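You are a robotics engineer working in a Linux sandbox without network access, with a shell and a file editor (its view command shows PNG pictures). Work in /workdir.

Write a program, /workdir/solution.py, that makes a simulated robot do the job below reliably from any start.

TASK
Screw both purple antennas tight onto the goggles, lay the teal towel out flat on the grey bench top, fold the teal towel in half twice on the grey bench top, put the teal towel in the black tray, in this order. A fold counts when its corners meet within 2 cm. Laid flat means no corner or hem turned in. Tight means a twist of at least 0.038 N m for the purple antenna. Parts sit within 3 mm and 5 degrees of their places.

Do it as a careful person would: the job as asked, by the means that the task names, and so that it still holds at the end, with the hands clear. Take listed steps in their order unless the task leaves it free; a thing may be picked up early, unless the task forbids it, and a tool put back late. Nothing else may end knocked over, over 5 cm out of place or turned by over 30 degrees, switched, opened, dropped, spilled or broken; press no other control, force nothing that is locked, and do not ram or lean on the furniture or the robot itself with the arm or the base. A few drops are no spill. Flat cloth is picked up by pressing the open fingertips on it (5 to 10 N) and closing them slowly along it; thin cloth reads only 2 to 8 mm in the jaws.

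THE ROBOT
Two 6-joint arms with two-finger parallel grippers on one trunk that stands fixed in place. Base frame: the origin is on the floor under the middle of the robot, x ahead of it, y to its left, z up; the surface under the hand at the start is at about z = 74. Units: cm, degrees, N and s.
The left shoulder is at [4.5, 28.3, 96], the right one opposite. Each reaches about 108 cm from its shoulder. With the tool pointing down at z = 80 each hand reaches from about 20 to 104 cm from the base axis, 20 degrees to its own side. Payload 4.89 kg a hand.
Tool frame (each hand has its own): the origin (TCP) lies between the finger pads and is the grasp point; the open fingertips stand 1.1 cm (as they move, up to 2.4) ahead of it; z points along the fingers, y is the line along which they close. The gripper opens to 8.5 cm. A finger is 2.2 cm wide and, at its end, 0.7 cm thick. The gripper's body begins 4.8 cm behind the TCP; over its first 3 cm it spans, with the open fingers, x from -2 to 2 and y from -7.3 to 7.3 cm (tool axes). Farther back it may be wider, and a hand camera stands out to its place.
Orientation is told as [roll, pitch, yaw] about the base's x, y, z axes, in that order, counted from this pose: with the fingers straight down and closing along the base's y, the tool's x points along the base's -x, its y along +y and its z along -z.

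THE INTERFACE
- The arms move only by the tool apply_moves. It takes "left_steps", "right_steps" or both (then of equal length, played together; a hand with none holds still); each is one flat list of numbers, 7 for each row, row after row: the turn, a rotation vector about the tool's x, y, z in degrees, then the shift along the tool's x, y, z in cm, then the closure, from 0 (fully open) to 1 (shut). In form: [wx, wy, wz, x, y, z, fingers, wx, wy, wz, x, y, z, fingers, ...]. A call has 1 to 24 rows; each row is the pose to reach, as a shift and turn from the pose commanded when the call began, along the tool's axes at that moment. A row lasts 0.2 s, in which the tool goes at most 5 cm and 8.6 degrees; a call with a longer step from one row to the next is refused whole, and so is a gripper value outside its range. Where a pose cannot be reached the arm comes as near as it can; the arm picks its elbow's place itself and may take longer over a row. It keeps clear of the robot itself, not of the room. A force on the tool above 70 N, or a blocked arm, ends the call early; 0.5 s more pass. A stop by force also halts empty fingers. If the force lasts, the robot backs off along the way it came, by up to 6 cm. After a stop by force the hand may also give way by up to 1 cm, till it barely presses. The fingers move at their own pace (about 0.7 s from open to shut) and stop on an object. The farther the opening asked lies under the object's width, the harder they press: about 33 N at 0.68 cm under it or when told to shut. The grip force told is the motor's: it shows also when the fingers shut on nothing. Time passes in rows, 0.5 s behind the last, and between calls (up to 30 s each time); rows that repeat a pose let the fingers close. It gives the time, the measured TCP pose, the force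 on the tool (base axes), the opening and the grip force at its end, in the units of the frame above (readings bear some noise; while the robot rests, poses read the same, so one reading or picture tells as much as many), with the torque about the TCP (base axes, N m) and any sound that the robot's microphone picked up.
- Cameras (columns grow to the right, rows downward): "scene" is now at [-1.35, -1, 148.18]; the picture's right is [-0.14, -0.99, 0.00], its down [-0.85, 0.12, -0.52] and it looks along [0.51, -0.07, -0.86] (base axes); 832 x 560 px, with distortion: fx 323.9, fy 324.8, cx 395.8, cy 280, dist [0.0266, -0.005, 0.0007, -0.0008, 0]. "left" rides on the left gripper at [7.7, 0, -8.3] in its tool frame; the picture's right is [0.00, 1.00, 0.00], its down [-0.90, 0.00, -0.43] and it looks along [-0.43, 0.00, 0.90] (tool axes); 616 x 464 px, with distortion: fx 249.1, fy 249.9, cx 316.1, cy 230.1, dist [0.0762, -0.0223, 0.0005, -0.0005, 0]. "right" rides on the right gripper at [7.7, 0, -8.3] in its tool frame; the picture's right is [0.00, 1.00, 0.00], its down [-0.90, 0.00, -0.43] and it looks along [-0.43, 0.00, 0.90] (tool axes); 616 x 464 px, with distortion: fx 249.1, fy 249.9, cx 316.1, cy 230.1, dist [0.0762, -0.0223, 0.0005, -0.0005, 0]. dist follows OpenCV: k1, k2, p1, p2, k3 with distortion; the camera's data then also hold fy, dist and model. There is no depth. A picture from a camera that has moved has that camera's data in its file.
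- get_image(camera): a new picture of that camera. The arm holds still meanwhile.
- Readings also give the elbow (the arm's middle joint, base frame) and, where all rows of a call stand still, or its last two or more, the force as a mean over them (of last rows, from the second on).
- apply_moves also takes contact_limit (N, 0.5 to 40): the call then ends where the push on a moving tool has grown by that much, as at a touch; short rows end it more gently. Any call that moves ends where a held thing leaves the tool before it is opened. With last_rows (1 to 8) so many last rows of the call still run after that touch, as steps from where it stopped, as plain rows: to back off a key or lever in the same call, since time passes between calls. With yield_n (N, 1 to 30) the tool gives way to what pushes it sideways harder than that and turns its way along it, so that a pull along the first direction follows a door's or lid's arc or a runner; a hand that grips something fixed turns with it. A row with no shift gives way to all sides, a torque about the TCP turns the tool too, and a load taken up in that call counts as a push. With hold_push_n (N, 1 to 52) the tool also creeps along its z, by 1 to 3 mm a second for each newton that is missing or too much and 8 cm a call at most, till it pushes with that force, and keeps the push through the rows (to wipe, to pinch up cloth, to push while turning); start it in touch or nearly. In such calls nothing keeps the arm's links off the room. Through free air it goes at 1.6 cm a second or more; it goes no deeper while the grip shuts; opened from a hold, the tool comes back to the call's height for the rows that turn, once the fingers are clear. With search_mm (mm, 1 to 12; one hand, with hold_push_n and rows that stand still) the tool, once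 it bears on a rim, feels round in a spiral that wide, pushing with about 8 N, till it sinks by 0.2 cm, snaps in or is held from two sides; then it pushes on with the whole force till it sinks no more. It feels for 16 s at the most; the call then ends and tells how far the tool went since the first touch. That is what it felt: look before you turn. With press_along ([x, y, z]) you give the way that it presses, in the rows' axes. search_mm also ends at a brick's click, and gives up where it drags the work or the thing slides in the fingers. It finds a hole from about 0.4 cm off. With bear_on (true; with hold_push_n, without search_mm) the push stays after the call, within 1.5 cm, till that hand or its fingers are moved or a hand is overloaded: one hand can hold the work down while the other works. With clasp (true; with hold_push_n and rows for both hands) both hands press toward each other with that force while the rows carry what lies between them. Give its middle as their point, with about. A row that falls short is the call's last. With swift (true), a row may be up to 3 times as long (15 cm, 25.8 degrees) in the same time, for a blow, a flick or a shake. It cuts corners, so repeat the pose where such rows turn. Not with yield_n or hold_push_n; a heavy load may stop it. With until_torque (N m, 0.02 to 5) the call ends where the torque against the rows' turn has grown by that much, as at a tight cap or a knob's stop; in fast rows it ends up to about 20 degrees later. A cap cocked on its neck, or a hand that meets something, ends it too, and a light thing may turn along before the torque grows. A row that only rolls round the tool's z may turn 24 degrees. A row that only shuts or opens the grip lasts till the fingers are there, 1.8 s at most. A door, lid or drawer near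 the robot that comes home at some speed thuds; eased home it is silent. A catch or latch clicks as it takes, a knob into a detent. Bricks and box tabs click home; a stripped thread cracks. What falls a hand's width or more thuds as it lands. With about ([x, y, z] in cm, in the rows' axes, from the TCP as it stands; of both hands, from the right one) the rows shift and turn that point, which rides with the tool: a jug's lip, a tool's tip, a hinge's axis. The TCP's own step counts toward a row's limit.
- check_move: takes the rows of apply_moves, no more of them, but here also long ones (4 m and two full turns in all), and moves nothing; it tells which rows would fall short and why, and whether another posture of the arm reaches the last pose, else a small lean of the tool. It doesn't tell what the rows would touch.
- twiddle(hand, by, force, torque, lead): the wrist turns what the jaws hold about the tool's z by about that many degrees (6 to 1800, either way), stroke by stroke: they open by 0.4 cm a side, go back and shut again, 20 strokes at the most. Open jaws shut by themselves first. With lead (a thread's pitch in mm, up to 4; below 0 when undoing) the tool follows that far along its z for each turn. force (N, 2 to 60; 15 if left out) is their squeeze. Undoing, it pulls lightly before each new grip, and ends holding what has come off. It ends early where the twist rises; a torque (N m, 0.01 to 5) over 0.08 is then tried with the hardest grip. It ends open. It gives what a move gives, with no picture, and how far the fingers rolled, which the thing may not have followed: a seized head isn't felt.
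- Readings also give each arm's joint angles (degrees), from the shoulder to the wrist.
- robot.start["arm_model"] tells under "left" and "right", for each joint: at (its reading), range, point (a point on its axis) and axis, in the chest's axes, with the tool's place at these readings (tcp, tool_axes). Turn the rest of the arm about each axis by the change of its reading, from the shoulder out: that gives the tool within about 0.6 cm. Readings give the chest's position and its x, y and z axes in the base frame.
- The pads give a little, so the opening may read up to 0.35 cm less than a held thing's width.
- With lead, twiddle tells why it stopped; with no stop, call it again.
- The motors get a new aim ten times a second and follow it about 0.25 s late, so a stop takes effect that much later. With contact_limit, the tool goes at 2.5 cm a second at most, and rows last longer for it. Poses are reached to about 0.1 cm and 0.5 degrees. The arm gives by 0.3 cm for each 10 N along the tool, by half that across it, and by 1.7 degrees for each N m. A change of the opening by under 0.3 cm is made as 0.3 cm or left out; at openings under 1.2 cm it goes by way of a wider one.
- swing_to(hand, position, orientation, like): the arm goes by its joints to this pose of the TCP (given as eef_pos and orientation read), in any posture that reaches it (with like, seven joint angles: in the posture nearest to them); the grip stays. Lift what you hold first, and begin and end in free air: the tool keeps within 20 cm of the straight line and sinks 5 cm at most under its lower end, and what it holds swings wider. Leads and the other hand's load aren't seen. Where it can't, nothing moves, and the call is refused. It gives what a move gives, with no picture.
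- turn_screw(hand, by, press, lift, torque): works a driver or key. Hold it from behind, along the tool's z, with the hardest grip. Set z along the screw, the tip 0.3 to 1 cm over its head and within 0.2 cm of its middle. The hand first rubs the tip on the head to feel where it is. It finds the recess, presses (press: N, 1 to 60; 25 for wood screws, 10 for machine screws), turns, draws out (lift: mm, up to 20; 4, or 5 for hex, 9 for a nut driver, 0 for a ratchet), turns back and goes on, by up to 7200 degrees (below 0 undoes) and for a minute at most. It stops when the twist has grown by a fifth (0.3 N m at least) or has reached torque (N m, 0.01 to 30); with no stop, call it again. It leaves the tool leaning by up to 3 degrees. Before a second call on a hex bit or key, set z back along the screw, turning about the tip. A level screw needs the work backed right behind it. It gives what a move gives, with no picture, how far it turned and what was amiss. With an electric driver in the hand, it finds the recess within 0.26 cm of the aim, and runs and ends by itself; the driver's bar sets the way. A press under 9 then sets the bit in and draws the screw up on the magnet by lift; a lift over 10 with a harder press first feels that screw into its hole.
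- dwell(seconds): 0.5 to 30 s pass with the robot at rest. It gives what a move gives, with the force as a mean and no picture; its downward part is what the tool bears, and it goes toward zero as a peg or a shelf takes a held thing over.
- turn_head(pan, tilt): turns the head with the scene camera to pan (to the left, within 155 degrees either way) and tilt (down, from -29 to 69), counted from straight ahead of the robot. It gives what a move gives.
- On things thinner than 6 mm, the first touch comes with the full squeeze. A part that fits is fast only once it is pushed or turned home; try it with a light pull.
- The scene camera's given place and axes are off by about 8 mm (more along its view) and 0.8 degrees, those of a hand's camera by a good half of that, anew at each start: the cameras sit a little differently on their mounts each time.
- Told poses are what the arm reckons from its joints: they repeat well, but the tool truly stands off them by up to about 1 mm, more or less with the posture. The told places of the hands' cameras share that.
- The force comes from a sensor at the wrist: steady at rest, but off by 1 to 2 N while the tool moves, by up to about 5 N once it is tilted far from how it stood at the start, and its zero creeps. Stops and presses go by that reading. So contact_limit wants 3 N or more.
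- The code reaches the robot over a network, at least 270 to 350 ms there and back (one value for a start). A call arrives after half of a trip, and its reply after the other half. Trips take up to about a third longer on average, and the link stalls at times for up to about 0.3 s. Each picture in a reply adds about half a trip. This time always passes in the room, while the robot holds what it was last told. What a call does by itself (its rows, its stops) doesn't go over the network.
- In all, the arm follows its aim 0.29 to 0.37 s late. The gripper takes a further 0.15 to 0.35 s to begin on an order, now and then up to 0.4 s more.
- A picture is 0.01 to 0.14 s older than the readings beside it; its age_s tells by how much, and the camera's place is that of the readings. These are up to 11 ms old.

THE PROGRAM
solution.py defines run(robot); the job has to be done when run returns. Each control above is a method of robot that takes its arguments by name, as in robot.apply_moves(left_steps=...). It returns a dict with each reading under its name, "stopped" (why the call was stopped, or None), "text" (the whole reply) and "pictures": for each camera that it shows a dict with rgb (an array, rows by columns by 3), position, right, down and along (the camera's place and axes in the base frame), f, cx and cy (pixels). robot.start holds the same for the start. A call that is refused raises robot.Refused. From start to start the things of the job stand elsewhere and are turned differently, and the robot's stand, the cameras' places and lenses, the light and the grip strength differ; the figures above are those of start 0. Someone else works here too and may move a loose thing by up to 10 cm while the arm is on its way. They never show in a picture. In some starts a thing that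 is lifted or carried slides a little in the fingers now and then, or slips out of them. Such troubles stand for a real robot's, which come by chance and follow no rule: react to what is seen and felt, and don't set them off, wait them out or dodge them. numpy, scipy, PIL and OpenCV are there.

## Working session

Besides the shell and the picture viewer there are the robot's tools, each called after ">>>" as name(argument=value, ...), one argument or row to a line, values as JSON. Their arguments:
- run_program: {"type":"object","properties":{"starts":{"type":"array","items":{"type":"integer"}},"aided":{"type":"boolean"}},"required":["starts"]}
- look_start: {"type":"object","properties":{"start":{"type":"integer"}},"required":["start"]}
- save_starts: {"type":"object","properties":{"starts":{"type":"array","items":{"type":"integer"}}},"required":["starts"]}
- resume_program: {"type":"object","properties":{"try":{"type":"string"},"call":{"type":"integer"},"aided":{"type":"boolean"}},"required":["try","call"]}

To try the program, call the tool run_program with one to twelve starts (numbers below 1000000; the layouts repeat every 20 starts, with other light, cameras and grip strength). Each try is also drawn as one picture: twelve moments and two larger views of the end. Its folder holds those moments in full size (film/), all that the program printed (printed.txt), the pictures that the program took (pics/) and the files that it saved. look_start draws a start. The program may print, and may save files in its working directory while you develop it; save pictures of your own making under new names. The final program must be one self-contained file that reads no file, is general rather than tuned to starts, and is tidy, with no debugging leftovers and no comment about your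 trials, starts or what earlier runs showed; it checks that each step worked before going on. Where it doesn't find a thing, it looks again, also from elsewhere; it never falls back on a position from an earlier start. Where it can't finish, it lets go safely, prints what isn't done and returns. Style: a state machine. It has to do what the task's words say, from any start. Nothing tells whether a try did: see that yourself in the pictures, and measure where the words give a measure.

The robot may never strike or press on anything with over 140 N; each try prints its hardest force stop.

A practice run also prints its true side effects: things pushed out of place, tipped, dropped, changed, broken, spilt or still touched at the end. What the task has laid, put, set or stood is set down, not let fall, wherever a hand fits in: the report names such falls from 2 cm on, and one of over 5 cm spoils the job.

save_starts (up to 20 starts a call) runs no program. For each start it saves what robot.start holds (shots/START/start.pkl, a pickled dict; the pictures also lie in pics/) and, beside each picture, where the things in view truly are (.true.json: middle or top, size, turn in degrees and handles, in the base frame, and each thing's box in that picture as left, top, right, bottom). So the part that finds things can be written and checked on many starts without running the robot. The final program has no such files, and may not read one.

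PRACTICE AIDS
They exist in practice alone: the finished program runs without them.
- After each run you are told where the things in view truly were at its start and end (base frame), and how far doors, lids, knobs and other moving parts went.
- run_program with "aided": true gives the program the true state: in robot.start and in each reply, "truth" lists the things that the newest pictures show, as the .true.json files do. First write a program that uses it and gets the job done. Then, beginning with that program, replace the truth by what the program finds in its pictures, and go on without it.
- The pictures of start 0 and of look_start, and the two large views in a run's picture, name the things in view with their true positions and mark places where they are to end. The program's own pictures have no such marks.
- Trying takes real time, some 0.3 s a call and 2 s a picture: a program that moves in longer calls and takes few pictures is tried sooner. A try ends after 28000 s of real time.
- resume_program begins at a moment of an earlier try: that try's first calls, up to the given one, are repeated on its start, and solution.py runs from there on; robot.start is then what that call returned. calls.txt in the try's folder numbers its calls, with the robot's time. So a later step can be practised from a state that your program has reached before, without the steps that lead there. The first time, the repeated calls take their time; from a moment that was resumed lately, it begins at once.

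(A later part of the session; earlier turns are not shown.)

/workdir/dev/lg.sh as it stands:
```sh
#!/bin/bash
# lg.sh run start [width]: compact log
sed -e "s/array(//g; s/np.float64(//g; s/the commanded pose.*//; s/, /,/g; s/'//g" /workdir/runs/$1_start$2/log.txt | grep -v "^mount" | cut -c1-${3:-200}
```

```bash
cd /workdir; for s in 3 10 11 13 15 16 17 9 1 0 7; do echo "== $s"; dev/lg.sh 040 $s 150 | awk '/^FOLD1/{p=1} p' | grep -E "^(FOLD1|START|GRIP|SET|OPEN|FOLD2|STROKE|SGRIP|STOWED|FREE|SETB|STOP|  crease)" | sed 's/ F [0-9.]*$//'; done
```

```text
== 3
FOLD1 Ln(-0.2 0.2 0.3) Lf(-0.4 -29.4 0.3) Rn(0.3 1.1 1.6) Rf(-0.8 -27.2 1.4) m30.5 (0.53,75.8)
START C(0.2 -0.2 0.3) D(1.1 0.2 1.6) B(-27.2 -0.7 1.4) A(-29.4 -0.3 0.3) max 30.5 (0.53,75.8)
GRIP C(-0.4 0.3 0.3) D(0.7 0.9 1.0) B(-27.7 0.8 4.3) A(-28.5 -0.1 3.0) max 29.2 (0.44,79.4)
SET C(-0.3 0.4 0.3) D(0.8 1.0 1.5) B(-3.0 3.0 4.8) A(-4.5 4.3 5.3) max 6.2 (0.26,79.3)
  crease [-13.3,-13.3,-12.8]
OPEN C(-0.3 0.4 0.3) D(0.8 0.9 1.0) B(1.5 -1.1 2.2) A(-4.9 6.7 4.4) max 10.0 (0.27,79.1)
FOLD2 C(-0.3 0.4 0.3) D(0.8 0.8 0.9) B(1.6 -1.2 1.7) A(1.2 -1.6 2.6) max 2.4 (0.28,77.7)
  crease [-13.4,-13.4,-12.8]
STROKE2.4 C(-0.3 0.4 0.3) D(0.8 0.8 0.9) B(1.6 -1.2 1.7) A(1.2 -1.6 2.6) max 2.4 (0.28,77.7)
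STROKE1.9 C(3.5 -2.0 0.3) D(4.5 -1.4 0.7) B(5.7 -3.3 0.8) A(5.7 -4.5 1.5) max 3.3 (0.3,77.4)
SGRIP C(3.2 -1.9 2.7) D(3.6 -2.2 3.1) B(5.3 -3.0 3.1) A(5.1 -5.1 4.9) max 3.7 (0.25,80.1)
STOWED C(-3.1 2.7 1.4) D(-2.5 2.1 1.7) B(-0.8 1.2 1.7) A(-0.3 -0.2 3.7) max 4.0 (0.23,79.3)
FREE C(-3.4 2.8 1.1) D(-2.5 2.8 2.2) B(-1.2 1.0 1.9) A(-0.5 -0.8 3.3) max 4.6 (0.25,79.2)
== 10
FOLD1 Ln(-0.1 0.2 0.3) Lf(-0.1 -29.5 0.3) Rn(0.1 1.1 0.7) Rf(0.2 -28.1 0.9) m30.6 (0.52,75.6)
START C(0.2 -0.1 0.3) D(1.1 0.1 0.7) B(-28.1 0.0 0.9) A(-29.5 -0.3 0.3) max 30.6 (0.52,75.6)
GRIP C(0.2 0.2 0.3) D(1.0 0.4 0.8) B(-27.6 1.0 3.3) A(-27.9 1.0 3.2) max 28.9 (0.47,78.6)
SET C(0.3 0.3 0.3) D(1.1 0.5 0.8) B(-3.0 3.3 4.2) A(-3.2 3.5 4.3) max 5.2 (0.26,78.3)
  crease [-13.6,-13.4,-13.7]
OPEN C(0.3 0.3 0.3) D(1.1 0.4 0.8) B(2.2 0.9 2.8) A(-0.7 0.5 3.2) max 2.9 (0.28,78.1)
FOLD2 C(0.3 0.3 0.3) D(1.1 0.5 0.8) B(2.2 0.9 2.7) A(-0.7 0.6 3.3) max 2.9 (0.28,78.1)
  crease [-13.6,-13.4,-13.7]
STROKE2.4 C(0.3 0.2 0.3) D(1.1 0.3 0.7) B(2.7 0.2 1.1) A(1.2 -3.7 0.6) max 4.2 (0.29,78.2)
STROKE1.9 C(4.5 -2.5 0.3) D(5.3 -2.1 0.6) B(6.8 -2.1 0.9) A(6.2 -6.5 0.3) max 4.5 (0.29,78.7)
SGRIP C(3.4 -3.5 2.3) D(3.8 -3.7 2.3) B(4.8 -4.5 2.4) A(5.8 -6.7 4.1) max 3.9 (0.24,79.3)
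STOWED C(-14.8 8.6 0.7) D(-3.1 2.5 0.7) B(-2.0 1.6 0.7) A(-1.3 -0.7 3.6) max 16.4 (0.25,79.9)
FREE C(-14.8 8.6 0.8) D(-3.2 2.4 0.7) B(-0.9 2.2 0.7) A(-0.4 -1.5 1.6) max 17.6 (0.27,79.8)
== 11
FOLD1 Ln(-0.9 -0.0 0.3) Lf(2.0 -29.7 0.4) Rn(-0.9 1.5 0.8) Rf(2.7 -27.7 0.9) m31.3 (0.52,76.5)
START C(0.0 -0.9 0.3) D(1.5 -0.7 0.8) B(-27.9 -0.3 0.9) A(-29.8 -1.2 0.4) max 31.3 (0.52,76.5)
GRIP C(-0.7 -0.4 0.3) D(0.7 0.1 0.9) B(-27.8 0.3 3.5) A(-28.8 -0.5 2.7) max 29.5 (0.45,78.9)
SET C(-0.5 -0.2 0.3) D(0.9 0.3 1.1) B(-3.6 3.1 4.3) A(-4.5 4.1 4.8) max 6.6 (0.26,79.7)
  crease [-13.4,-14.1,-14.5]
OPEN C(-0.5 -0.2 0.3) D(0.9 0.3 0.7) B(1.8 -0.2 2.9) A(-1.8 2.1 7.0) max 4.3 (0.28,81.0)
FOLD2 C(-0.5 -0.2 0.3) D(0.9 0.2 0.6) B(1.9 -0.5 2.5) A(1.9 -0.1 2.9) max 2.5 (0.28,77.4)
  crease [-13.4,-14.1,-14.6]
STROKE1.9 C(3.8 -3.4 0.3) D(5.2 -2.7 0.5) B(6.3 -3.5 1.8) A(6.5 -3.4 2.4) max 2.6 (0.29,77.4)
STROKE1.5 C(7.9 -7.4 0.3) D(9.4 -6.8 0.5) B(10.5 -7.6 1.7) A(10.7 -7.5 2.3) max 2.8 (0.27,77.3)
SGRIP C(3.8 -6.7 0.3) D(5.3 -6.7 0.3) B(6.2 -7.9 0.7) A(6.4 -8.1 1.3) max 2.9 (0.22,80.6)
STOWED C(0.9 10.5 0.7) D(10.6 3.1 0.6) B(11.4 1.2 1.0) A(11.9 1.5 1.3) max 14.2 (0.22,79.5)
FREE C(0.5 10.3 0.7) D(11.2 3.1 0.6) B(12.4 1.1 0.8) A(13.1 0.9 1.2) max 15.7 (0.24,80.2)
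== 13
FOLD1 Ln(-0.3 0.3 0.3) Lf(0.8 -29.4 0.3) Rn(-0.2 1.1 0.8) Rf(0.8 -27.8 0.9) m30.5 (0.52,75.5)
START C(0.3 -0.3 0.3) D(1.1 -0.1 0.8) B(-27.8 -0.5 0.9) A(-29.4 -0.6 0.3) max 30.5 (0.52,75.5)
GRIP C(0.1 0.4 0.3) D(1.1 0.8 0.7) B(-26.9 1.9 5.0) A(-26.3 2.0 4.3) max 28.0 (0.46,79.1)
STOP stopped in row 8 (left hand): the held thing left the tool; 
SETBACK a move was stopped: stopped in row 8 (left hand): the held thing left the tool; 
== 15
FOLD1 Ln(0.0 0.4 0.3) Lf(-2.5 -29.4 0.3) Rn(0.1 0.8 1.8) Rf(-2.7 -27.8 1.1) m30.3 (0.52,76.1)
START C(0.4 0.0 0.3) D(0.8 0.1 1.8) B(-27.9 -0.5 1.1) A(-29.5 -0.1 0.3) max 30.3 (0.52,76.1)
GRIP C(-0.6 0.2 0.3) D(0.1 0.4 1.0) B(-27.9 0.6 4.1) A(-28.9 0.1 2.6) max 28.9 (0.44,79.4)
SET C(-0.6 0.2 0.3) D(0.1 0.5 1.4) B(-3.0 3.1 5.2) A(-4.7 4.8 4.8) max 6.4 (0.26,80.1)
  crease [-13.9,-13.7,-12.8]
OPEN C(-0.6 0.2 0.3) D(0.1 0.4 1.0) B(1.8 -0.8 1.2) A(-6.9 2.9 4.8) max 9.4 (0.29,79.3)
FOLD2 C(-0.6 0.2 0.3) D(0.1 0.4 0.9) B(1.8 -0.8 0.8) A(0.1 -1.8 2.5) max 2.5 (0.3,77.3)
  crease [-13.9,-13.7,-12.8]
STROKE2.4 C(-0.6 0.2 0.3) D(0.1 0.4 0.9) B(1.8 -0.8 0.8) A(0.4 -1.8 2.5) max 2.5 (0.3,77.3)
STROKE1.9 C(4.4 -3.2 0.3) D(5.0 -2.9 0.8) B(7.0 -3.7 0.6) A(5.7 -5.0 2.3) max 2.6 (0.3,77.3)
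SGRIP C(4.9 -2.4 2.1) D(4.9 -3.1 3.1) B(6.5 -3.8 2.5) A(5.5 -5.5 4.8) max 3.1 (0.24,80.0)
STOWED C(-22.5 10.9 0.3) D(-2.0 1.2 1.0) B(-0.0 0.5 0.7) A(0.1 -0.3 3.8) max 25.2 (0.25,79.8)
FREE C(-22.5 10.8 0.3) D(-2.8 0.6 1.1) B(0.3 0.9 0.7) A(-0.7 -1.9 2.3) max 25.2 (0.27,79.8)
== 16
FOLD1 Ln(-0.0 0.3 0.3) Lf(-0.0 -29.5 0.4) Rn(-0.0 1.2 0.9) Rf(-0.2 -27.5 0.9) m30.7 (0.51,75.8)
START C(0.3 -0.0 0.3) D(1.2 -0.0 0.9) B(-27.5 -0.5 0.9) A(-29.5 -0.3 0.4) max 30.7 (0.51,75.8)
GRIP C(0.1 0.8 0.3) D(1.1 1.2 0.7) B(-27.1 1.4 3.4) A(-28.9 2.4 0.8) max 30.0 (0.46,79.5)
SET C(0.2 0.9 0.2) D(1.2 1.2 0.9) B(-2.7 2.9 3.6) A(-17.8 15.1 0.7) max 23.6 (0.27,80.3)
  crease [-15.0,-17.0,-12.8]
OPEN C(0.2 0.8 0.3) D(1.2 1.2 0.7) B(3.6 1.5 1.8) A(-17.8 15.1 0.7) max 25.4 (0.33,78.5)
FOLD2 C(0.2 0.8 0.3) D(1.2 1.2 0.7) B(3.6 1.5 1.8) A(-17.8 15.1 0.7) max 25.4 (0.33,78.5)
  crease [-14.9,-17.0,-12.8]
STROKE2.4 C(0.2 0.8 0.3) D(1.2 1.2 0.7) B(3.6 1.5 1.8) A(-17.8 15.1 0.7) max 25.4 (0.33,78.5)
STROKE1.9 C(0.2 0.8 0.3) D(1.2 1.2 0.7) B(3.6 1.5 1.8) A(-17.8 15.1 0.7) max 25.4 (0.33,78.5)
SGRIP C(1.6 2.8 3.1) D(1.5 2.7 4.3) B(3.2 1.4 6.9) A(-17.6 14.5 0.8) max 24.6 (0.27,80.9)
STOWED C(-1.9 2.2 1.4) D(-2.6 2.6 2.7) B(-1.3 2.0 5.6) A(-25.2 16.2 2.2) max 27.8 (0.24,80.6)
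FREE C(-1.8 2.9 0.7) D(-2.2 2.4 1.2) B(0.8 0.8 1.6) A(-25.2 15.7 2.5) max 30.0 (0.27,80.4)
== 17
FOLD1 Ln(-0.4 0.1 0.3) Lf(-0.5 -29.6 0.7) Rn(-0.2 1.2 1.2) Rf(-0.5 -27.3 0.9) m30.8 (0.5,75.9)
START C(0.1 -0.4 0.3) D(1.2 -0.2 1.2) B(-27.3 -0.6 0.9) A(-29.6 -0.6 0.7) max 30.8 (0.5,75.9)
GRIP C(-0.8 -0.0 0.3) D(0.4 0.4 0.9) B(-27.7 0.6 3.6) A(-28.8 -0.3 2.6) max 29.2 (0.45,79.4)
SET C(-0.8 -0.0 0.3) D(0.4 0.3 1.1) B(-3.6 3.4 4.6) A(-4.8 4.8 5.3) max 6.9 (0.27,79.3)
  crease [-14.0,-14.2,-14.5]
OPEN C(-0.7 -0.0 0.3) D(0.4 0.3 0.9) B(1.1 -0.9 2.0) A(-2.5 2.1 6.6) max 4.8 (0.28,80.6)
FOLD2 C(-0.7 -0.0 0.3) D(0.4 0.3 0.8) B(1.1 -1.0 1.9) A(0.5 -0.9 2.5) max 2.1 (0.28,77.2)
  crease [-14.2,-14.3,-14.5]
STROKE1.9 C(3.3 -3.0 0.3) D(4.4 -2.6 0.7) B(5.3 -3.9 1.5) A(4.5 -6.4 1.7) max 3.8 (0.29,77.7)
STROKE1.5 C(7.9 -7.3 0.3) D(9.0 -6.9 0.7) B(10.0 -8.2 1.4) A(9.0 -10.8 1.7) max 3.9 (0.28,77.7)
SGRIP C(3.8 -6.4 0.3) D(5.0 -6.6 0.4) B(5.7 -8.2 0.3) A(4.4 -10.2 0.3) max 3.8 (0.23,80.9)
STOWED C(9.2 8.3 1.3) D(10.1 2.2 0.7) B(8.8 0.6 0.7) A(10.0 1.1 0.6) max 7.7 (0.21,79.5)
FREE C(9.0 8.4 1.1) D(11.3 1.6 0.7) B(10.5 -0.4 0.7) A(11.4 0.1 0.6) max 8.9 (0.23,79.6)
== 9
FOLD1 Ln(-0.3 0.2 0.3) Lf(0.0 -29.5 0.3) Rn(0.1 1.1 1.0) Rf(-0.1 -27.8 0.9) m30.6 (0.52,75.7)
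START C(0.2 -0.3 0.3) D(1.1 0.1 1.0) B(-27.8 -0.1 0.9) A(-29.5 -0.0 0.3) max 30.6 (0.52,75.7)
GRIP C(-1.6 0.1 0.3) D(-0.3 0.5 0.9) B(-27.9 0.8 3.4) A(-29.1 0.1 3.2) max 28.8 (0.43,79.2)
SET C(-1.7 0.1 0.3) D(-0.4 0.5 0.6) B(-2.7 3.0 4.8) A(-4.0 4.2 5.5) max 5.2 (0.23,79.5)
  crease [-14.1,-14.2,-14.3]
OPEN C(-1.7 0.1 0.3) D(-0.4 0.5 0.6) B(2.8 1.0 0.8) A(-0.1 1.1 5.5) max 4.6 (0.29,79.5)
FOLD2 C(-1.7 0.1 0.3) D(-0.4 0.5 0.5) B(2.8 0.9 0.7) A(1.6 0.5 2.2) max 4.6 (0.29,76.8)
  crease [-14.1,-14.2,-14.3]
STROKE1.9 C(3.3 -3.5 0.3) D(4.6 -2.9 0.5) B(7.6 -2.0 0.5) A(6.7 -2.7 2.1) max 4.6 (0.29,76.8)
STROKE1.5 C(8.4 -7.5 0.3) D(9.6 -6.9 0.5) B(12.6 -5.9 0.4) A(11.8 -6.7 2.0) max 4.5 (0.29,76.8)
SGRIP C(4.7 -7.2 0.3) D(6.0 -7.2 0.3) B(9.4 -6.9 0.3) A(8.4 -7.9 1.1) max 4.7 (0.24,80.5)
STOWED C(1.3 4.2 0.5) D(5.3 10.7 1.1) B(10.1 8.9 0.7) A(11.5 2.4 0.7) max 10.4 (0.24,79.4)
STOP the arm fell short t: 262.8 | left_eef_pos: [42.0,49.98,104.11] | left_orientation: [0.0,0.3,0.2] | left_ft_force: [-0.8,0.0,0.3] | left_mean for
FREE C(1.8 3.8 0.7) D(5.3 10.4 1.2) B(10.1 8.7 0.7) A(12.2 2.3 0.7) max 10.7 (0.25,79.7)
STOP the arm fell short t: 271.8 | left_eef_pos: [42.0,49.98,104.1] | left_orientation: [0.0,0.3,0.2] | left_ft_force: [0.0,0.1,0.0] | left_torque: [-
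SETBACK a move was stopped: the arm fell short t 271.8 [42.0,49.98,104.1] [0.0,0.3,0.2] F [0.0,0.1,0.0] w 8.52 gf 0.0  t 271.8 [51.83,-42.13,100.76] [
== 1
FOLD1 Ln(0.1 0.4 0.6) Lf(-2.2 -29.3 0.3) Rn(0.1 1.3 2.0) Rf(-2.4 -27.3 1.2) m30.7 (0.52,76.2)
START C(0.4 0.0 0.6) D(1.3 -0.0 2.0) B(-27.4 -0.6 1.2) A(-29.4 -0.2 0.3) max 30.7 (0.52,76.2)
GRIP C(-0.1 0.6 0.3) D(1.2 1.0 1.0) B(-27.5 0.7 4.2) A(-28.4 -0.2 3.7) max 29.6 (0.44,79.3)
SET C(-0.0 0.6 0.2) D(1.1 1.1 1.5) B(-3.0 2.9 5.0) A(-4.2 4.0 5.7) max 6.0 (0.27,79.7)
  crease [-13.4,-13.5,-13.1]
OPEN C(-0.0 0.6 0.3) D(1.3 1.1 0.9) B(1.1 -1.6 1.8) A(-4.4 6.8 3.4) max 10.1 (0.28,78.3)
FOLD2 C(-0.0 0.6 0.3) D(1.3 1.1 0.9) B(1.1 -1.6 1.7) A(1.0 -1.3 2.7) max 2.7 (0.28,77.2)
  crease [-13.7,-13.6,-13.1]
STROKE2.4 C(-0.0 0.6 0.3) D(1.3 1.1 0.9) B(1.1 -1.6 1.7) A(1.1 -1.3 2.6) max 2.7 (0.28,77.2)
STROKE1.9 C(3.8 -1.8 0.3) D(5.0 -1.2 0.8) B(5.4 -3.8 1.0) A(5.4 -4.4 1.8) max 3.3 (0.29,77.2)
SGRIP C(3.3 -2.4 2.5) D(3.8 -2.6 2.6) B(5.5 -3.9 3.2) A(5.0 -5.3 4.9) max 3.4 (0.25,80.2)
STOWED C(-16.1 15.6 0.7) D(-2.2 1.7 0.9) B(-0.4 0.8 1.4) A(-0.2 -0.0 3.8) max 22.3 (0.26,80.3)
FREE C(-16.1 15.5 0.7) D(-2.6 1.7 0.7) B(-1.3 -0.1 1.0) A(-0.3 -1.2 2.5) max 23.0 (0.28,80.2)
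== 0
FOLD1 Ln(-0.2 0.2 0.3) Lf(-0.4 -29.4 0.3) Rn(0.3 1.2 1.9) Rf(-0.6 -27.7 0.9) m30.6 (0.52,75.9)
START C(0.2 -0.2 0.3) D(1.2 0.3 1.9) B(-27.7 -0.6 0.9) A(-29.4 -0.4 0.3) max 30.6 (0.52,75.9)
GRIP C(-0.5 0.3 0.3) D(0.7 0.9 1.6) B(-27.7 0.6 3.3) A(-28.5 -0.0 2.7) max 29.2 (0.44,79.4)
SET C(0.1 0.7 0.3) D(1.1 1.6 1.7) B(-3.0 2.8 4.5) A(-3.8 3.7 5.2) max 5.3 (0.26,79.2)
  crease [-12.9,-13.5,-13.0]
OPEN C(0.1 0.7 0.3) D(1.2 1.4 1.0) B(1.7 -1.1 2.1) A(-3.1 5.4 6.0) max 8.1 (0.28,80.0)
FOLD2 C(0.1 0.7 0.3) D(1.2 1.4 1.0) B(1.7 -1.2 2.0) A(1.4 -1.1 2.9) max 2.6 (0.28,78.0)
  crease [-13.2,-13.6,-13.0]
STROKE2.4 C(0.1 0.7 0.3) D(1.2 1.4 1.0) B(1.7 -1.2 2.0) A(1.5 -1.1 2.8) max 2.6 (0.28,78.0)
STROKE1.9 C(3.6 -1.8 0.3) D(4.7 -1.0 0.8) B(5.6 -3.4 1.1) A(5.5 -4.6 1.9) max 3.7 (0.3,78.1)
SGRIP C(2.7 -2.3 2.7) D(3.0 -2.3 2.5) B(4.9 -3.2 4.4) A(4.6 -4.8 4.2) max 3.1 (0.24,80.5)
STOWED C(-2.9 2.4 1.0) D(-2.8 2.6 0.7) B(-1.2 1.8 2.0) A(-1.5 0.0 2.7) max 2.9 (0.23,79.5)
FREE C(-3.7 1.6 0.7) D(-2.6 2.8 0.7) B(-1.2 0.6 0.7) A(-0.8 -0.8 0.7) max 4.0 (0.26,78.7)
== 7
FOLD1 Ln(-0.4 0.2 0.5) Lf(1.3 -29.4 0.4) Rn(0.0 1.2 0.8) Rf(0.4 -27.0 0.8) m30.6 (0.52,76.1)
START C(0.3 -0.3 0.5) D(1.2 0.1 0.8) B(-26.9 -1.6 0.8) A(-29.4 -0.8 0.4) max 30.6 (0.52,76.1)
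GRIP C(-0.6 0.0 0.5) D(0.3 0.5 0.8) B(-27.7 0.3 3.3) A(-28.5 -0.3 2.6) max 28.8 (0.44,80.2)
SET C(-0.5 0.0 0.3) D(0.4 0.5 0.6) B(-3.6 3.5 4.5) A(-4.5 4.5 5.1) max 6.4 (0.24,80.9)
  crease [-13.7,-13.7,-13.4]
OPEN C(-0.5 0.0 0.3) D(0.3 0.5 0.6) B(2.6 -1.9 0.3) A(-4.7 4.3 5.8) max 9.5 (0.29,79.8)
FOLD2 C(-0.5 0.0 0.3) D(0.4 0.5 0.6) B(2.6 -1.9 0.3) A(1.5 -0.7 2.5) max 3.6 (0.29,77.5)
  crease [-13.7,-13.8,-13.4]
STROKE1.9 C(4.1 -2.9 0.3) D(4.8 -2.3 0.6) B(7.4 -4.3 0.3) A(6.4 -3.8 2.3) max 3.6 (0.29,77.4)
STROKE1.5 C(9.0 -6.8 0.3) D(9.7 -6.3 0.6) B(12.4 -8.2 0.3) A(11.3 -7.6 2.3) max 3.7 (0.29,77.3)
SGRIP C(5.6 -6.7 0.3) D(6.4 -6.3 0.4) B(8.6 -8.6 0.3) A(7.4 -8.5 1.1) max 3.6 (0.24,80.7)
STOWED C(8.8 1.2 1.0) D(10.5 3.3 0.9) B(13.1 1.3 0.7) A(11.7 0.5 1.4) max 4.4 (0.24,79.0)
FREE C(11.6 0.7 1.3) D(12.7 3.2 0.9) B(15.7 1.9 0.9) A(14.7 0.8 2.0) max 4.2 (0.28,78.4)
```

```bash
cd /workdir; for r in 037 038; do for d in runs/${r}_start*; do s=${d##*start}; if grep -q "^FOLD2" $d/log.txt; then echo "== $r $s $(grep ^variant $d/log.txt | sed "s/[{}']//g; s/: /=/g; s/,//g" | cut -c9-110)"; dev/lg.sh $r $s 150 | awk '/^FOLD1/{p=1} p' | grep -E "^(START|FOLD2|FREE|  crease)" | sed 's/ F [0-9.]*$//' | awk '/crease/{c++; if(c==1) next} {print}'; fi; done; done
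```

```text
== 037 0 9 r=11.2 pat=0 inset=3.2 slack=0.6 s=0.5 drag=1 37.0 7.590941156007315
START C(0.2 -0.2 0.3) D(0.6 0.1 1.8) B(-28.0 -0.2 1.0) A(-29.5 -0.1 0.3) max 30.1 (0.51,75.8)
FOLD2 C(-0.4 -0.4 0.3) D(0.1 -0.3 0.9) B(2.5 -0.5 1.6) A(-0.4 0.7 5.4) max 3.1 (0.29,79.4)
  crease [-13.4,-13.4,-12.4]
FREE C(-1.2 1.0 0.7) D(-0.3 2.0 1.1) B(1.9 0.6 0.7) A(-9.2 13.3 0.7) max 16.8 (0.23,80.0)
== 037 1 8 r=11.2 pat=2 inset=2.4 slack=0.6 s=0.5 drag=-3 37.0 -16.605238887635778
START C(0.5 0.0 0.7) D(0.3 -0.4 1.7) B(-28.2 -0.1 0.9) A(-29.3 -0.2 0.3) max 29.7 (0.51,75.8)
FOLD2 C(0.3 -0.2 0.3) D(0.1 -0.4 1.4) B(1.4 -0.4 2.6) A(-1.6 0.8 4.0) max 3.2 (0.28,78.0)
  crease [-14.4,-13.6,-12.6]
FREE C(-10.7 8.0 0.7) D(-2.7 0.1 1.1) B(-0.5 -0.3 1.0) A(-1.8 -0.6 2.5) max 13.1 (0.26,78.6)
== 037 10 1 r=11.2 pat=1 inset=2.4 slack=0.0 s=0.5 drag=1 39.2 0.1011368750383621
START C(0.2 -0.2 0.3) D(0.5 -0.1 0.8) B(-28.5 0.4 0.9) A(-29.5 -0.4 0.3) max 30.0 (0.52,75.7)
FOLD2 C(-0.9 -0.6 0.3) D(-0.3 -0.6 0.8) B(1.1 -1.5 1.6) A(-0.6 -1.0 3.6) max 2.1 (0.28,77.6)
  crease [-14.3,-13.6,-12.8]
FREE C(-2.0 1.9 0.7) D(-2.5 1.5 1.2) B(-0.0 0.6 2.1) A(-1.5 0.3 2.5) max 2.7 (0.23,78.9)
== 037 11 2 r=11.2 pat=2 inset=2.4 slack=0.0 s=0.5 drag=-3 39.2 -11.382814025575044
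START C(0.2 -0.5 0.6) D(0.2 -0.3 1.1) B(-28.2 -0.4 0.9) A(-29.4 -0.5 0.4) max 29.6 (0.51,75.8)
FOLD2 C(0.3 -0.4 0.3) D(0.2 -0.3 0.9) B(2.5 -2.2 1.2) A(-0.9 0.3 3.1) max 4.2 (0.29,78.3)
  crease [-12.7,-12.0,-11.3]
FREE C(-19.7 10.9 0.5) D(-9.2 20.4 0.6) B(-1.9 0.1 0.8) A(-3.2 1.2 1.5) max 21.6 (0.34,80.8)
== 037 15 4 r=11.2 pat=1 inset=3.2 slack=0.0 s=0.5 drag=-3 37.0 3.862596057043996
START C(0.1 -0.4 0.3) D(0.6 0.2 1.3) B(-28.2 0.2 0.9) A(-29.2 -0.4 0.7) max 29.8 (0.51,75.8)
FOLD2 C(-0.7 -0.5 0.3) D(0.1 -0.3 1.0) B(0.6 0.9 2.3) A(-0.6 0.3 2.4) max 2.0 (0.27,78.2)
  crease [-14.9,-15.0,-14.8]
FREE C(-1.1 -0.3 0.7) D(-1.0 -0.6 2.2) B(-0.3 0.1 3.5) A(-1.0 0.1 4.6) max 0.9 (0.23,79.5)
== 037 16 5 r=11.2 pat=2 inset=3.2 slack=0.0 s=0.5 drag=1 37.0 -7.253040526997236
START C(0.2 -0.2 0.3) D(0.5 0.3 1.0) B(-27.5 -0.3 0.9) A(-29.6 -0.2 0.4) max 30.2 (0.52,75.9)
FOLD2 C(-0.9 0.2 0.3) D(-0.1 0.8 0.7) B(1.1 -0.6 1.8) A(-0.2 0.7 3.0) max 2.1 (0.28,77.4)
  crease [-14.4,-13.9,-14.1]
FREE C(-4.1 15.4 0.7) D(-3.4 1.8 0.7) B(-1.0 0.3 2.1) A(-2.8 -0.1 3.2) max 15.5 (0.27,79.5)
== 037 17 6 r=11.2 pat=0 inset=2.4 slack=0.6 s=0.5 drag=-3 37.0 -8.517119191866037
START C(0.1 -0.4 0.3) D(0.4 0.0 1.4) B(-27.7 -0.5 0.9) A(-29.6 -0.4 0.7) max 30.0 (0.51,76.0)
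FOLD2 C(-1.0 -0.6 0.3) D(-0.2 -0.6 1.1) B(1.8 -0.1 3.0) A(-1.7 -0.2 4.6) max 3.5 (0.27,78.6)
  crease [-14.1,-13.9,-12.7]
FREE C(-31.6 9.6 2.4) D(-2.2 1.9 1.0) B(0.2 0.9 1.6) A(-21.3 20.4 3.1) max 33.0 (0.34,79.3)
== 037 3 0 r=11.2 pat=0 inset=2.4 slack=0.0 s=0.5 drag=-3 37.0 -6.0422020512197
START C(0.3 -0.2 0.5) D(0.2 -0.2 2.6) B(-28.3 -0.2 1.1) A(-29.3 -0.0 0.3) max 29.6 (0.51,76.6)
FOLD2 C(-0.1 -0.4 0.3) D(-0.1 -0.5 1.2) B(1.3 -1.4 2.4) A(0.6 -0.4 3.0) max 1.7 (0.28,78.7)
  crease [-13.7,-13.4,-12.5]
FREE C(-0.9 2.3 0.7) D(-1.0 2.0 2.2) B(-0.2 1.2 2.3) A(-10.5 20.0 2.9) max 21.4 (0.25,81.3)
== 038 0 9 r=10.9 pat=0 inset=3.0 slack=0.0 s=0.8 drag=0 run=20.2 depth=3.3 swerve=4 37.0 7.590941156007315
START C(0.2 -0.2 0.3) D(0.8 0.4 1.8) B(-27.7 -0.2 0.9) A(-29.8 -0.2 0.3) max 30.6 (0.52,75.8)
FOLD2 C(0.1 0.8 0.3) D(0.9 1.6 1.2) B(3.2 2.4 1.2) A(1.6 1.2 4.0) max 3.4 (0.29,78.2)
  crease [-12.6,-13.2,-13.5]
FREE C(-19.7 6.6 3.8) D(-3.6 0.9 2.1) B(-2.6 1.4 0.7) A(-3.6 -0.7 4.5) max 17.9 (0.28,80.0)
== 038 1 8 r=10.9 pat=0 inset=3.0 slack=0.0 s=0.8 drag=0 run=20.2 depth=5.0 swerve=0 37.0 -16.605238887635778
START C(0.5 -0.3 0.4) D(0.7 -0.2 1.0) B(-27.5 -0.9 1.4) A(-29.4 -0.5 0.3) max 30.1 (0.52,76.0)
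FOLD2 C(0.4 0.6 0.3) D(0.8 0.8 0.7) B(2.7 0.4 1.8) A(-0.7 1.1 3.5) max 3.5 (0.29,77.5)
  crease [-13.8,-13.9,-14.5]
FREE C(-17.1 11.9 0.7) D(-2.5 0.2 1.1) B(-1.1 -1.0 1.6) A(-3.3 -1.5 3.1) max 20.6 (0.26,79.8)
== 038 11 2 r=10.9 pat=0 inset=3.0 slack=0.0 s=0.8 drag=0 run=21.2 depth=5.0 swerve=0 39.2 -11.382814025575044
START C(0.1 -0.3 0.3) D(0.9 -0.0 0.8) B(-27.5 -0.2 1.1) A(-29.5 -0.4 0.6) max 30.4 (0.52,75.9)
FOLD2 C(0.1 0.5 0.3) D(0.9 0.9 0.8) B(1.9 1.1 3.2) A(-0.0 2.2 4.0) max 2.2 (0.28,78.4)
  crease [-12.7,-12.8,-13.1]
FREE C(-0.2 4.8 0.7) D(-2.6 1.1 1.2) B(-0.6 0.1 3.0) A(-1.9 -0.1 3.1) max 5.2 (0.24,79.3)
== 038 13 3 r=10.9 pat=0 inset=3.0 slack=0.0 s=0.8 drag=0 run=21.2 depth=3.3 swerve=4 37.0 -0.8786897303598309
START C(0.1 -0.6 0.6) D(0.8 0.1 0.8) B(-27.9 0.3 1.3) A(-29.4 -0.6 0.3) max 30.2 (0.52,76.1)
FOLD2 C(0.1 -0.3 0.6) D(0.9 0.4 0.8) B(-10.5 13.7 1.4) A(0.6 1.4 2.3) max 17.6 (0.25,78.2)
  crease [-13.8,-14.0,-13.5]
FREE C(-0.4 0.5 0.7) D(-0.5 0.2 2.7) B(-12.7 12.1 2.0) A(-0.1 2.2 3.3) max 17.0 (0.24,79.9)
== 038 15 4 r=10.9 pat=0 inset=3.0 slack=0.0 s=0.8 drag=0 run=21.2 depth=4.2 swerve=4 37.0 3.862596057043996
START C(0.2 -0.2 0.3) D(0.8 -0.0 0.9) B(-27.7 -0.5 0.9) A(-29.3 -0.4 0.4) max 30.1 (0.52,75.6)
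FOLD2 C(0.3 0.3 0.3) D(0.9 0.4 0.8) B(1.7 0.6 2.7) A(-1.2 1.7 4.0) max 3.1 (0.27,78.9)
  crease [-14.1,-14.0,-13.8]
FREE C(-0.7 0.7 1.1) D(-0.2 1.1 1.5) B(0.4 0.6 2.7) A(-1.5 -0.4 3.0) max 2.1 (0.25,78.1)
== 038 16 5 r=10.9 pat=0 inset=3.0 slack=0.0 s=0.8 drag=0 run=21.2 depth=5.0 swerve=4 37.0 -7.253040526997236
START C(0.1 -0.3 0.3) D(0.7 -0.1 0.7) B(-27.6 -0.1 0.9) A(-29.4 -0.7 0.3) max 30.1 (0.51,76.6)
FOLD2 C(0.2 0.7 0.3) D(0.8 1.1 0.6) B(0.8 -1.0 1.5) A(-1.9 0.6 2.9) max 3.1 (0.27,78.6)
  crease [-14.3,-13.6,-14.1]
FREE C(-0.7 2.6 2.0) D(-0.6 2.7 3.0) B(0.3 1.1 4.1) A(-1.9 1.1 4.9) max 2.2 (0.23,79.9)
== 038 17 6 r=10.9 pat=0 inset=3.0 slack=0.0 s=0.8 drag=0 run=20.2 depth=3.3 swerve=0 37.0 -8.517119191866037
START C(0.0 -0.8 0.3) D(0.6 -1.3 0.9) B(-27.7 -1.7 0.9) A(-29.6 -1.1 0.4) max 30.2 (0.51,76.2)
FOLD2 C(0.2 0.2 0.3) D(0.6 -0.3 0.8) B(1.4 0.6 3.3) A(-2.0 0.6 4.0) max 3.4 (0.27,78.0)
  crease [-14.1,-14.3,-14.9]
FREE C(-1.9 1.8 1.2) D(-1.5 1.6 1.7) B(-1.3 0.5 3.3) A(-22.1 13.9 3.5) max 24.8 (0.24,80.7)
== 038 3 0 r=10.9 pat=0 inset=3.0 slack=0.0 s=0.8 drag=0 run=21.2 depth=3.3 swerve=0 37.0 -6.0422020512197
START C(0.1 -0.3 0.3) D(0.7 -0.0 1.7) B(-27.6 -0.6 1.3) A(-29.5 -0.4 0.3) max 30.2 (0.52,76.3)
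FOLD2 C(-0.1 0.5 0.3) D(0.8 1.1 1.1) B(-0.2 -1.7 2.1) A(-1.9 -1.3 3.2) max 3.5 (0.27,77.8)
  crease [-13.7,-13.3,-13.3]
FREE C(-20.9 14.7 0.6) D(-1.2 2.0 1.0) B(-0.3 0.3 1.0) A(-4.7 0.7 3.8) max 25.2 (0.3,78.9)
== 038 6 11 r=10.9 pat=0 inset=3.0 slack=0.0 s=0.8 drag=0 run=20.2 depth=5.0 swerve=4 37.0 2.750383780047578
START C(0.1 -0.3 0.9) D(0.7 0.1 1.9) B(-27.6 -0.2 1.2) A(-29.5 -0.3 0.3) max 30.2 (0.51,76.0)
FOLD2 C(-0.1 0.5 0.7) D(0.8 1.2 1.1) B(-1.1 0.2 3.1) A(-1.1 3.7 2.2) max 3.5 (0.27,78.5)
  crease [-15.1,-14.9,-14.4]
FREE C(-0.7 2.7 1.3) D(0.3 0.8 4.3) B(-1.8 -0.6 4.8) A(-1.9 2.1 6.1) max 3.5 (0.23,80.1)
== 038 7 10 r=10.9 pat=0 inset=3.0 slack=0.0 s=0.8 drag=0 run=20.2 depth=4.2 swerve=4 37.0 1.8080408421142327
START C(0.1 -0.6 0.3) D(0.9 0.2 0.8) B(-27.5 -0.4 0.9) A(-29.2 -0.8 0.3) max 30.1 (0.52,75.5)
FOLD2 C(0.4 0.4 0.3) D(1.0 1.1 0.8) B(1.7 1.7 2.8) A(-1.8 1.2 3.6) max 3.5 (0.27,78.8)
  crease [-15.1,-15.4,-15.2]
FREE C(-0.1 3.7 0.7) D(-1.4 1.0 0.7) B(-0.2 0.8 2.6) A(-2.8 -0.6 2.3) max 5.1 (0.23,79.2)
```

```bash
cd /workdir; cat dev/pick.py dev/crop.py; python3 dev/crop.py v/a.png 3 420 $(python3 dev/pick.py 040 3 11 15 17 1 7 "STATE 2" 2>/dev/null) 2>&1 | tail -1; ls runs/040_start3/pics | tail -12
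```

```text
import sys,glob,json,os,re
# pick.py run starts marker offset : picture of the look that precedes a STATE line
for s in sys.argv[2].split(','):
    d=f'/workdir/runs/{sys.argv[1]}_start{s}'
    fs=[f for f in sorted(glob.glob(d+'/pics/*_left.png'),key=lambda f:int(os.path.basename(f).split('_')[0])) if not os.path.basename(f).startswith('000')][1:]
    def z(f):
        j=json.load(open(f[:-4]+'.json')); j=j['camera'] if isinstance(j.get('camera'),dict) else j; return j['position'][2]
    fs=[f for f in fs if z(f)>115]
    st=[l for l in open(d+'/log.txt') if l.startswith('STATE')]
    idx=[i for i,l in enumerate(st) if l.startswith(sys.argv[3])]
    print(fs[idx[0]-len(st)] if idx else '/workdir/v/black.png')
import cv2,numpy as np,sys,os
# crop.py out cols size files... : crops round the teal blob
out,cols,sz=sys.argv[1],int(sys.argv[2]),int(sys.argv[3]); ims=[]
for f in sys.argv[4:]:
    im=cv2.imread(f); b,g,r=[im[...,k].astype(int) for k in range(3)]; m=(g-r>30)&(b-r>25)
    if m.sum()>100:
        ys,xs=np.nonzero(m); x0,x1,y0,y1=*np.percentile(xs,[.2,99.8]),*np.percentile(ys,[.2,99.8]); h=int(max(x1-x0,y1-y0)/2+12)
        im=cv2.getRectSubPix(im,(2*h,2*h),((x0+x1)/2,(y0+y1)/2))
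    im=cv2.resize(im,(sz,sz),interpolation=cv2.INTER_CUBIC)
    cv2.putText(im,(f.split("_start")[-1].split("/")[0]+":" if "_start" in f else "")+os.path.basename(f)[:-4],(3,14),0,0.5,(0,255,255),1); ims.append(im)
while len(ims)%cols: ims.append(ims[0]*0)
cv2.imwrite(out,np.vstack([np.hstack(ims[i:i+cols]) for i in range(0,len(ims),cols)]))
145_right.json
145_right.png
160_right.json
160_right.png
164_right.json
164_right.png
174_left.json
174_left.png
178_right.json
178_right.png
193_right.json
193_right.png
```

```bash
cd /workdir; python3 dev/crop.py v/a.png 4 380 $(python3 dev/pick.py 038 11,15,16,7 "STATE 2") $(python3 dev/pick.py 040 3,15,1,0 "STATE 2"); grep -n "" runs/040_start3/calls.txt | tail -50 | cut -c1-110
```

```text
108:108 227.8 s apply_moves
109:109 230.2 s apply_moves
110:110 231.8 s apply_moves
111:111 235.3 s apply_moves
112:112 235.6 s get_image
113:113 240.5 s apply_moves
114:114 240.8 s get_image
115:115 241.4 s get_image
116:116 242.8 s apply_moves
117:117 244.6 s apply_moves
118:118 246.5 s apply_moves
119:119 248.1 s apply_moves
120:120 252.5 s apply_moves
121:121 253.9 s apply_moves
122:122 258.3 s apply_moves
123:123 259.7 s apply_moves
124:124 262.4 s apply_moves
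125:125 264.2 s apply_moves
126:126 265.6 s apply_moves
127:127 270.2 s apply_moves
128:128 270.5 s get_image
129:129 273.5 s apply_moves
130:130 276.0 s apply_moves
131:131 277.8 s dwell
132:132 278.1 s get_image
133:133 280.4 s apply_moves
134:134 282.2 s apply_moves
135:135 285.4 s apply_moves
136:136 286.6 s apply_moves
137:137 288.7 s apply_moves
138:138 291.9 s apply_moves
139:139 293.4 s apply_moves
140:140 298.1 s apply_moves
141:141 298.4 s get_image
142:142 301.1 s apply_moves
143:143 305.9 s apply_moves
144:144 306.2 s get_image
145:145 307.7 s apply_moves
146:146 309.6 s apply_moves
147:147 311.4 s apply_moves
148:148 316.6 s apply_moves
149:149 318.2 s apply_moves
150:150 323.2 s apply_moves
151:151 328.2 s apply_moves
152:152 332.5 s apply_moves
153:153 335.3 s apply_moves
154:154 337.1 s apply_moves
155:155 338.9 s dwell
156:156 341.1 s apply_moves
157:157 341.5 s get_image
```

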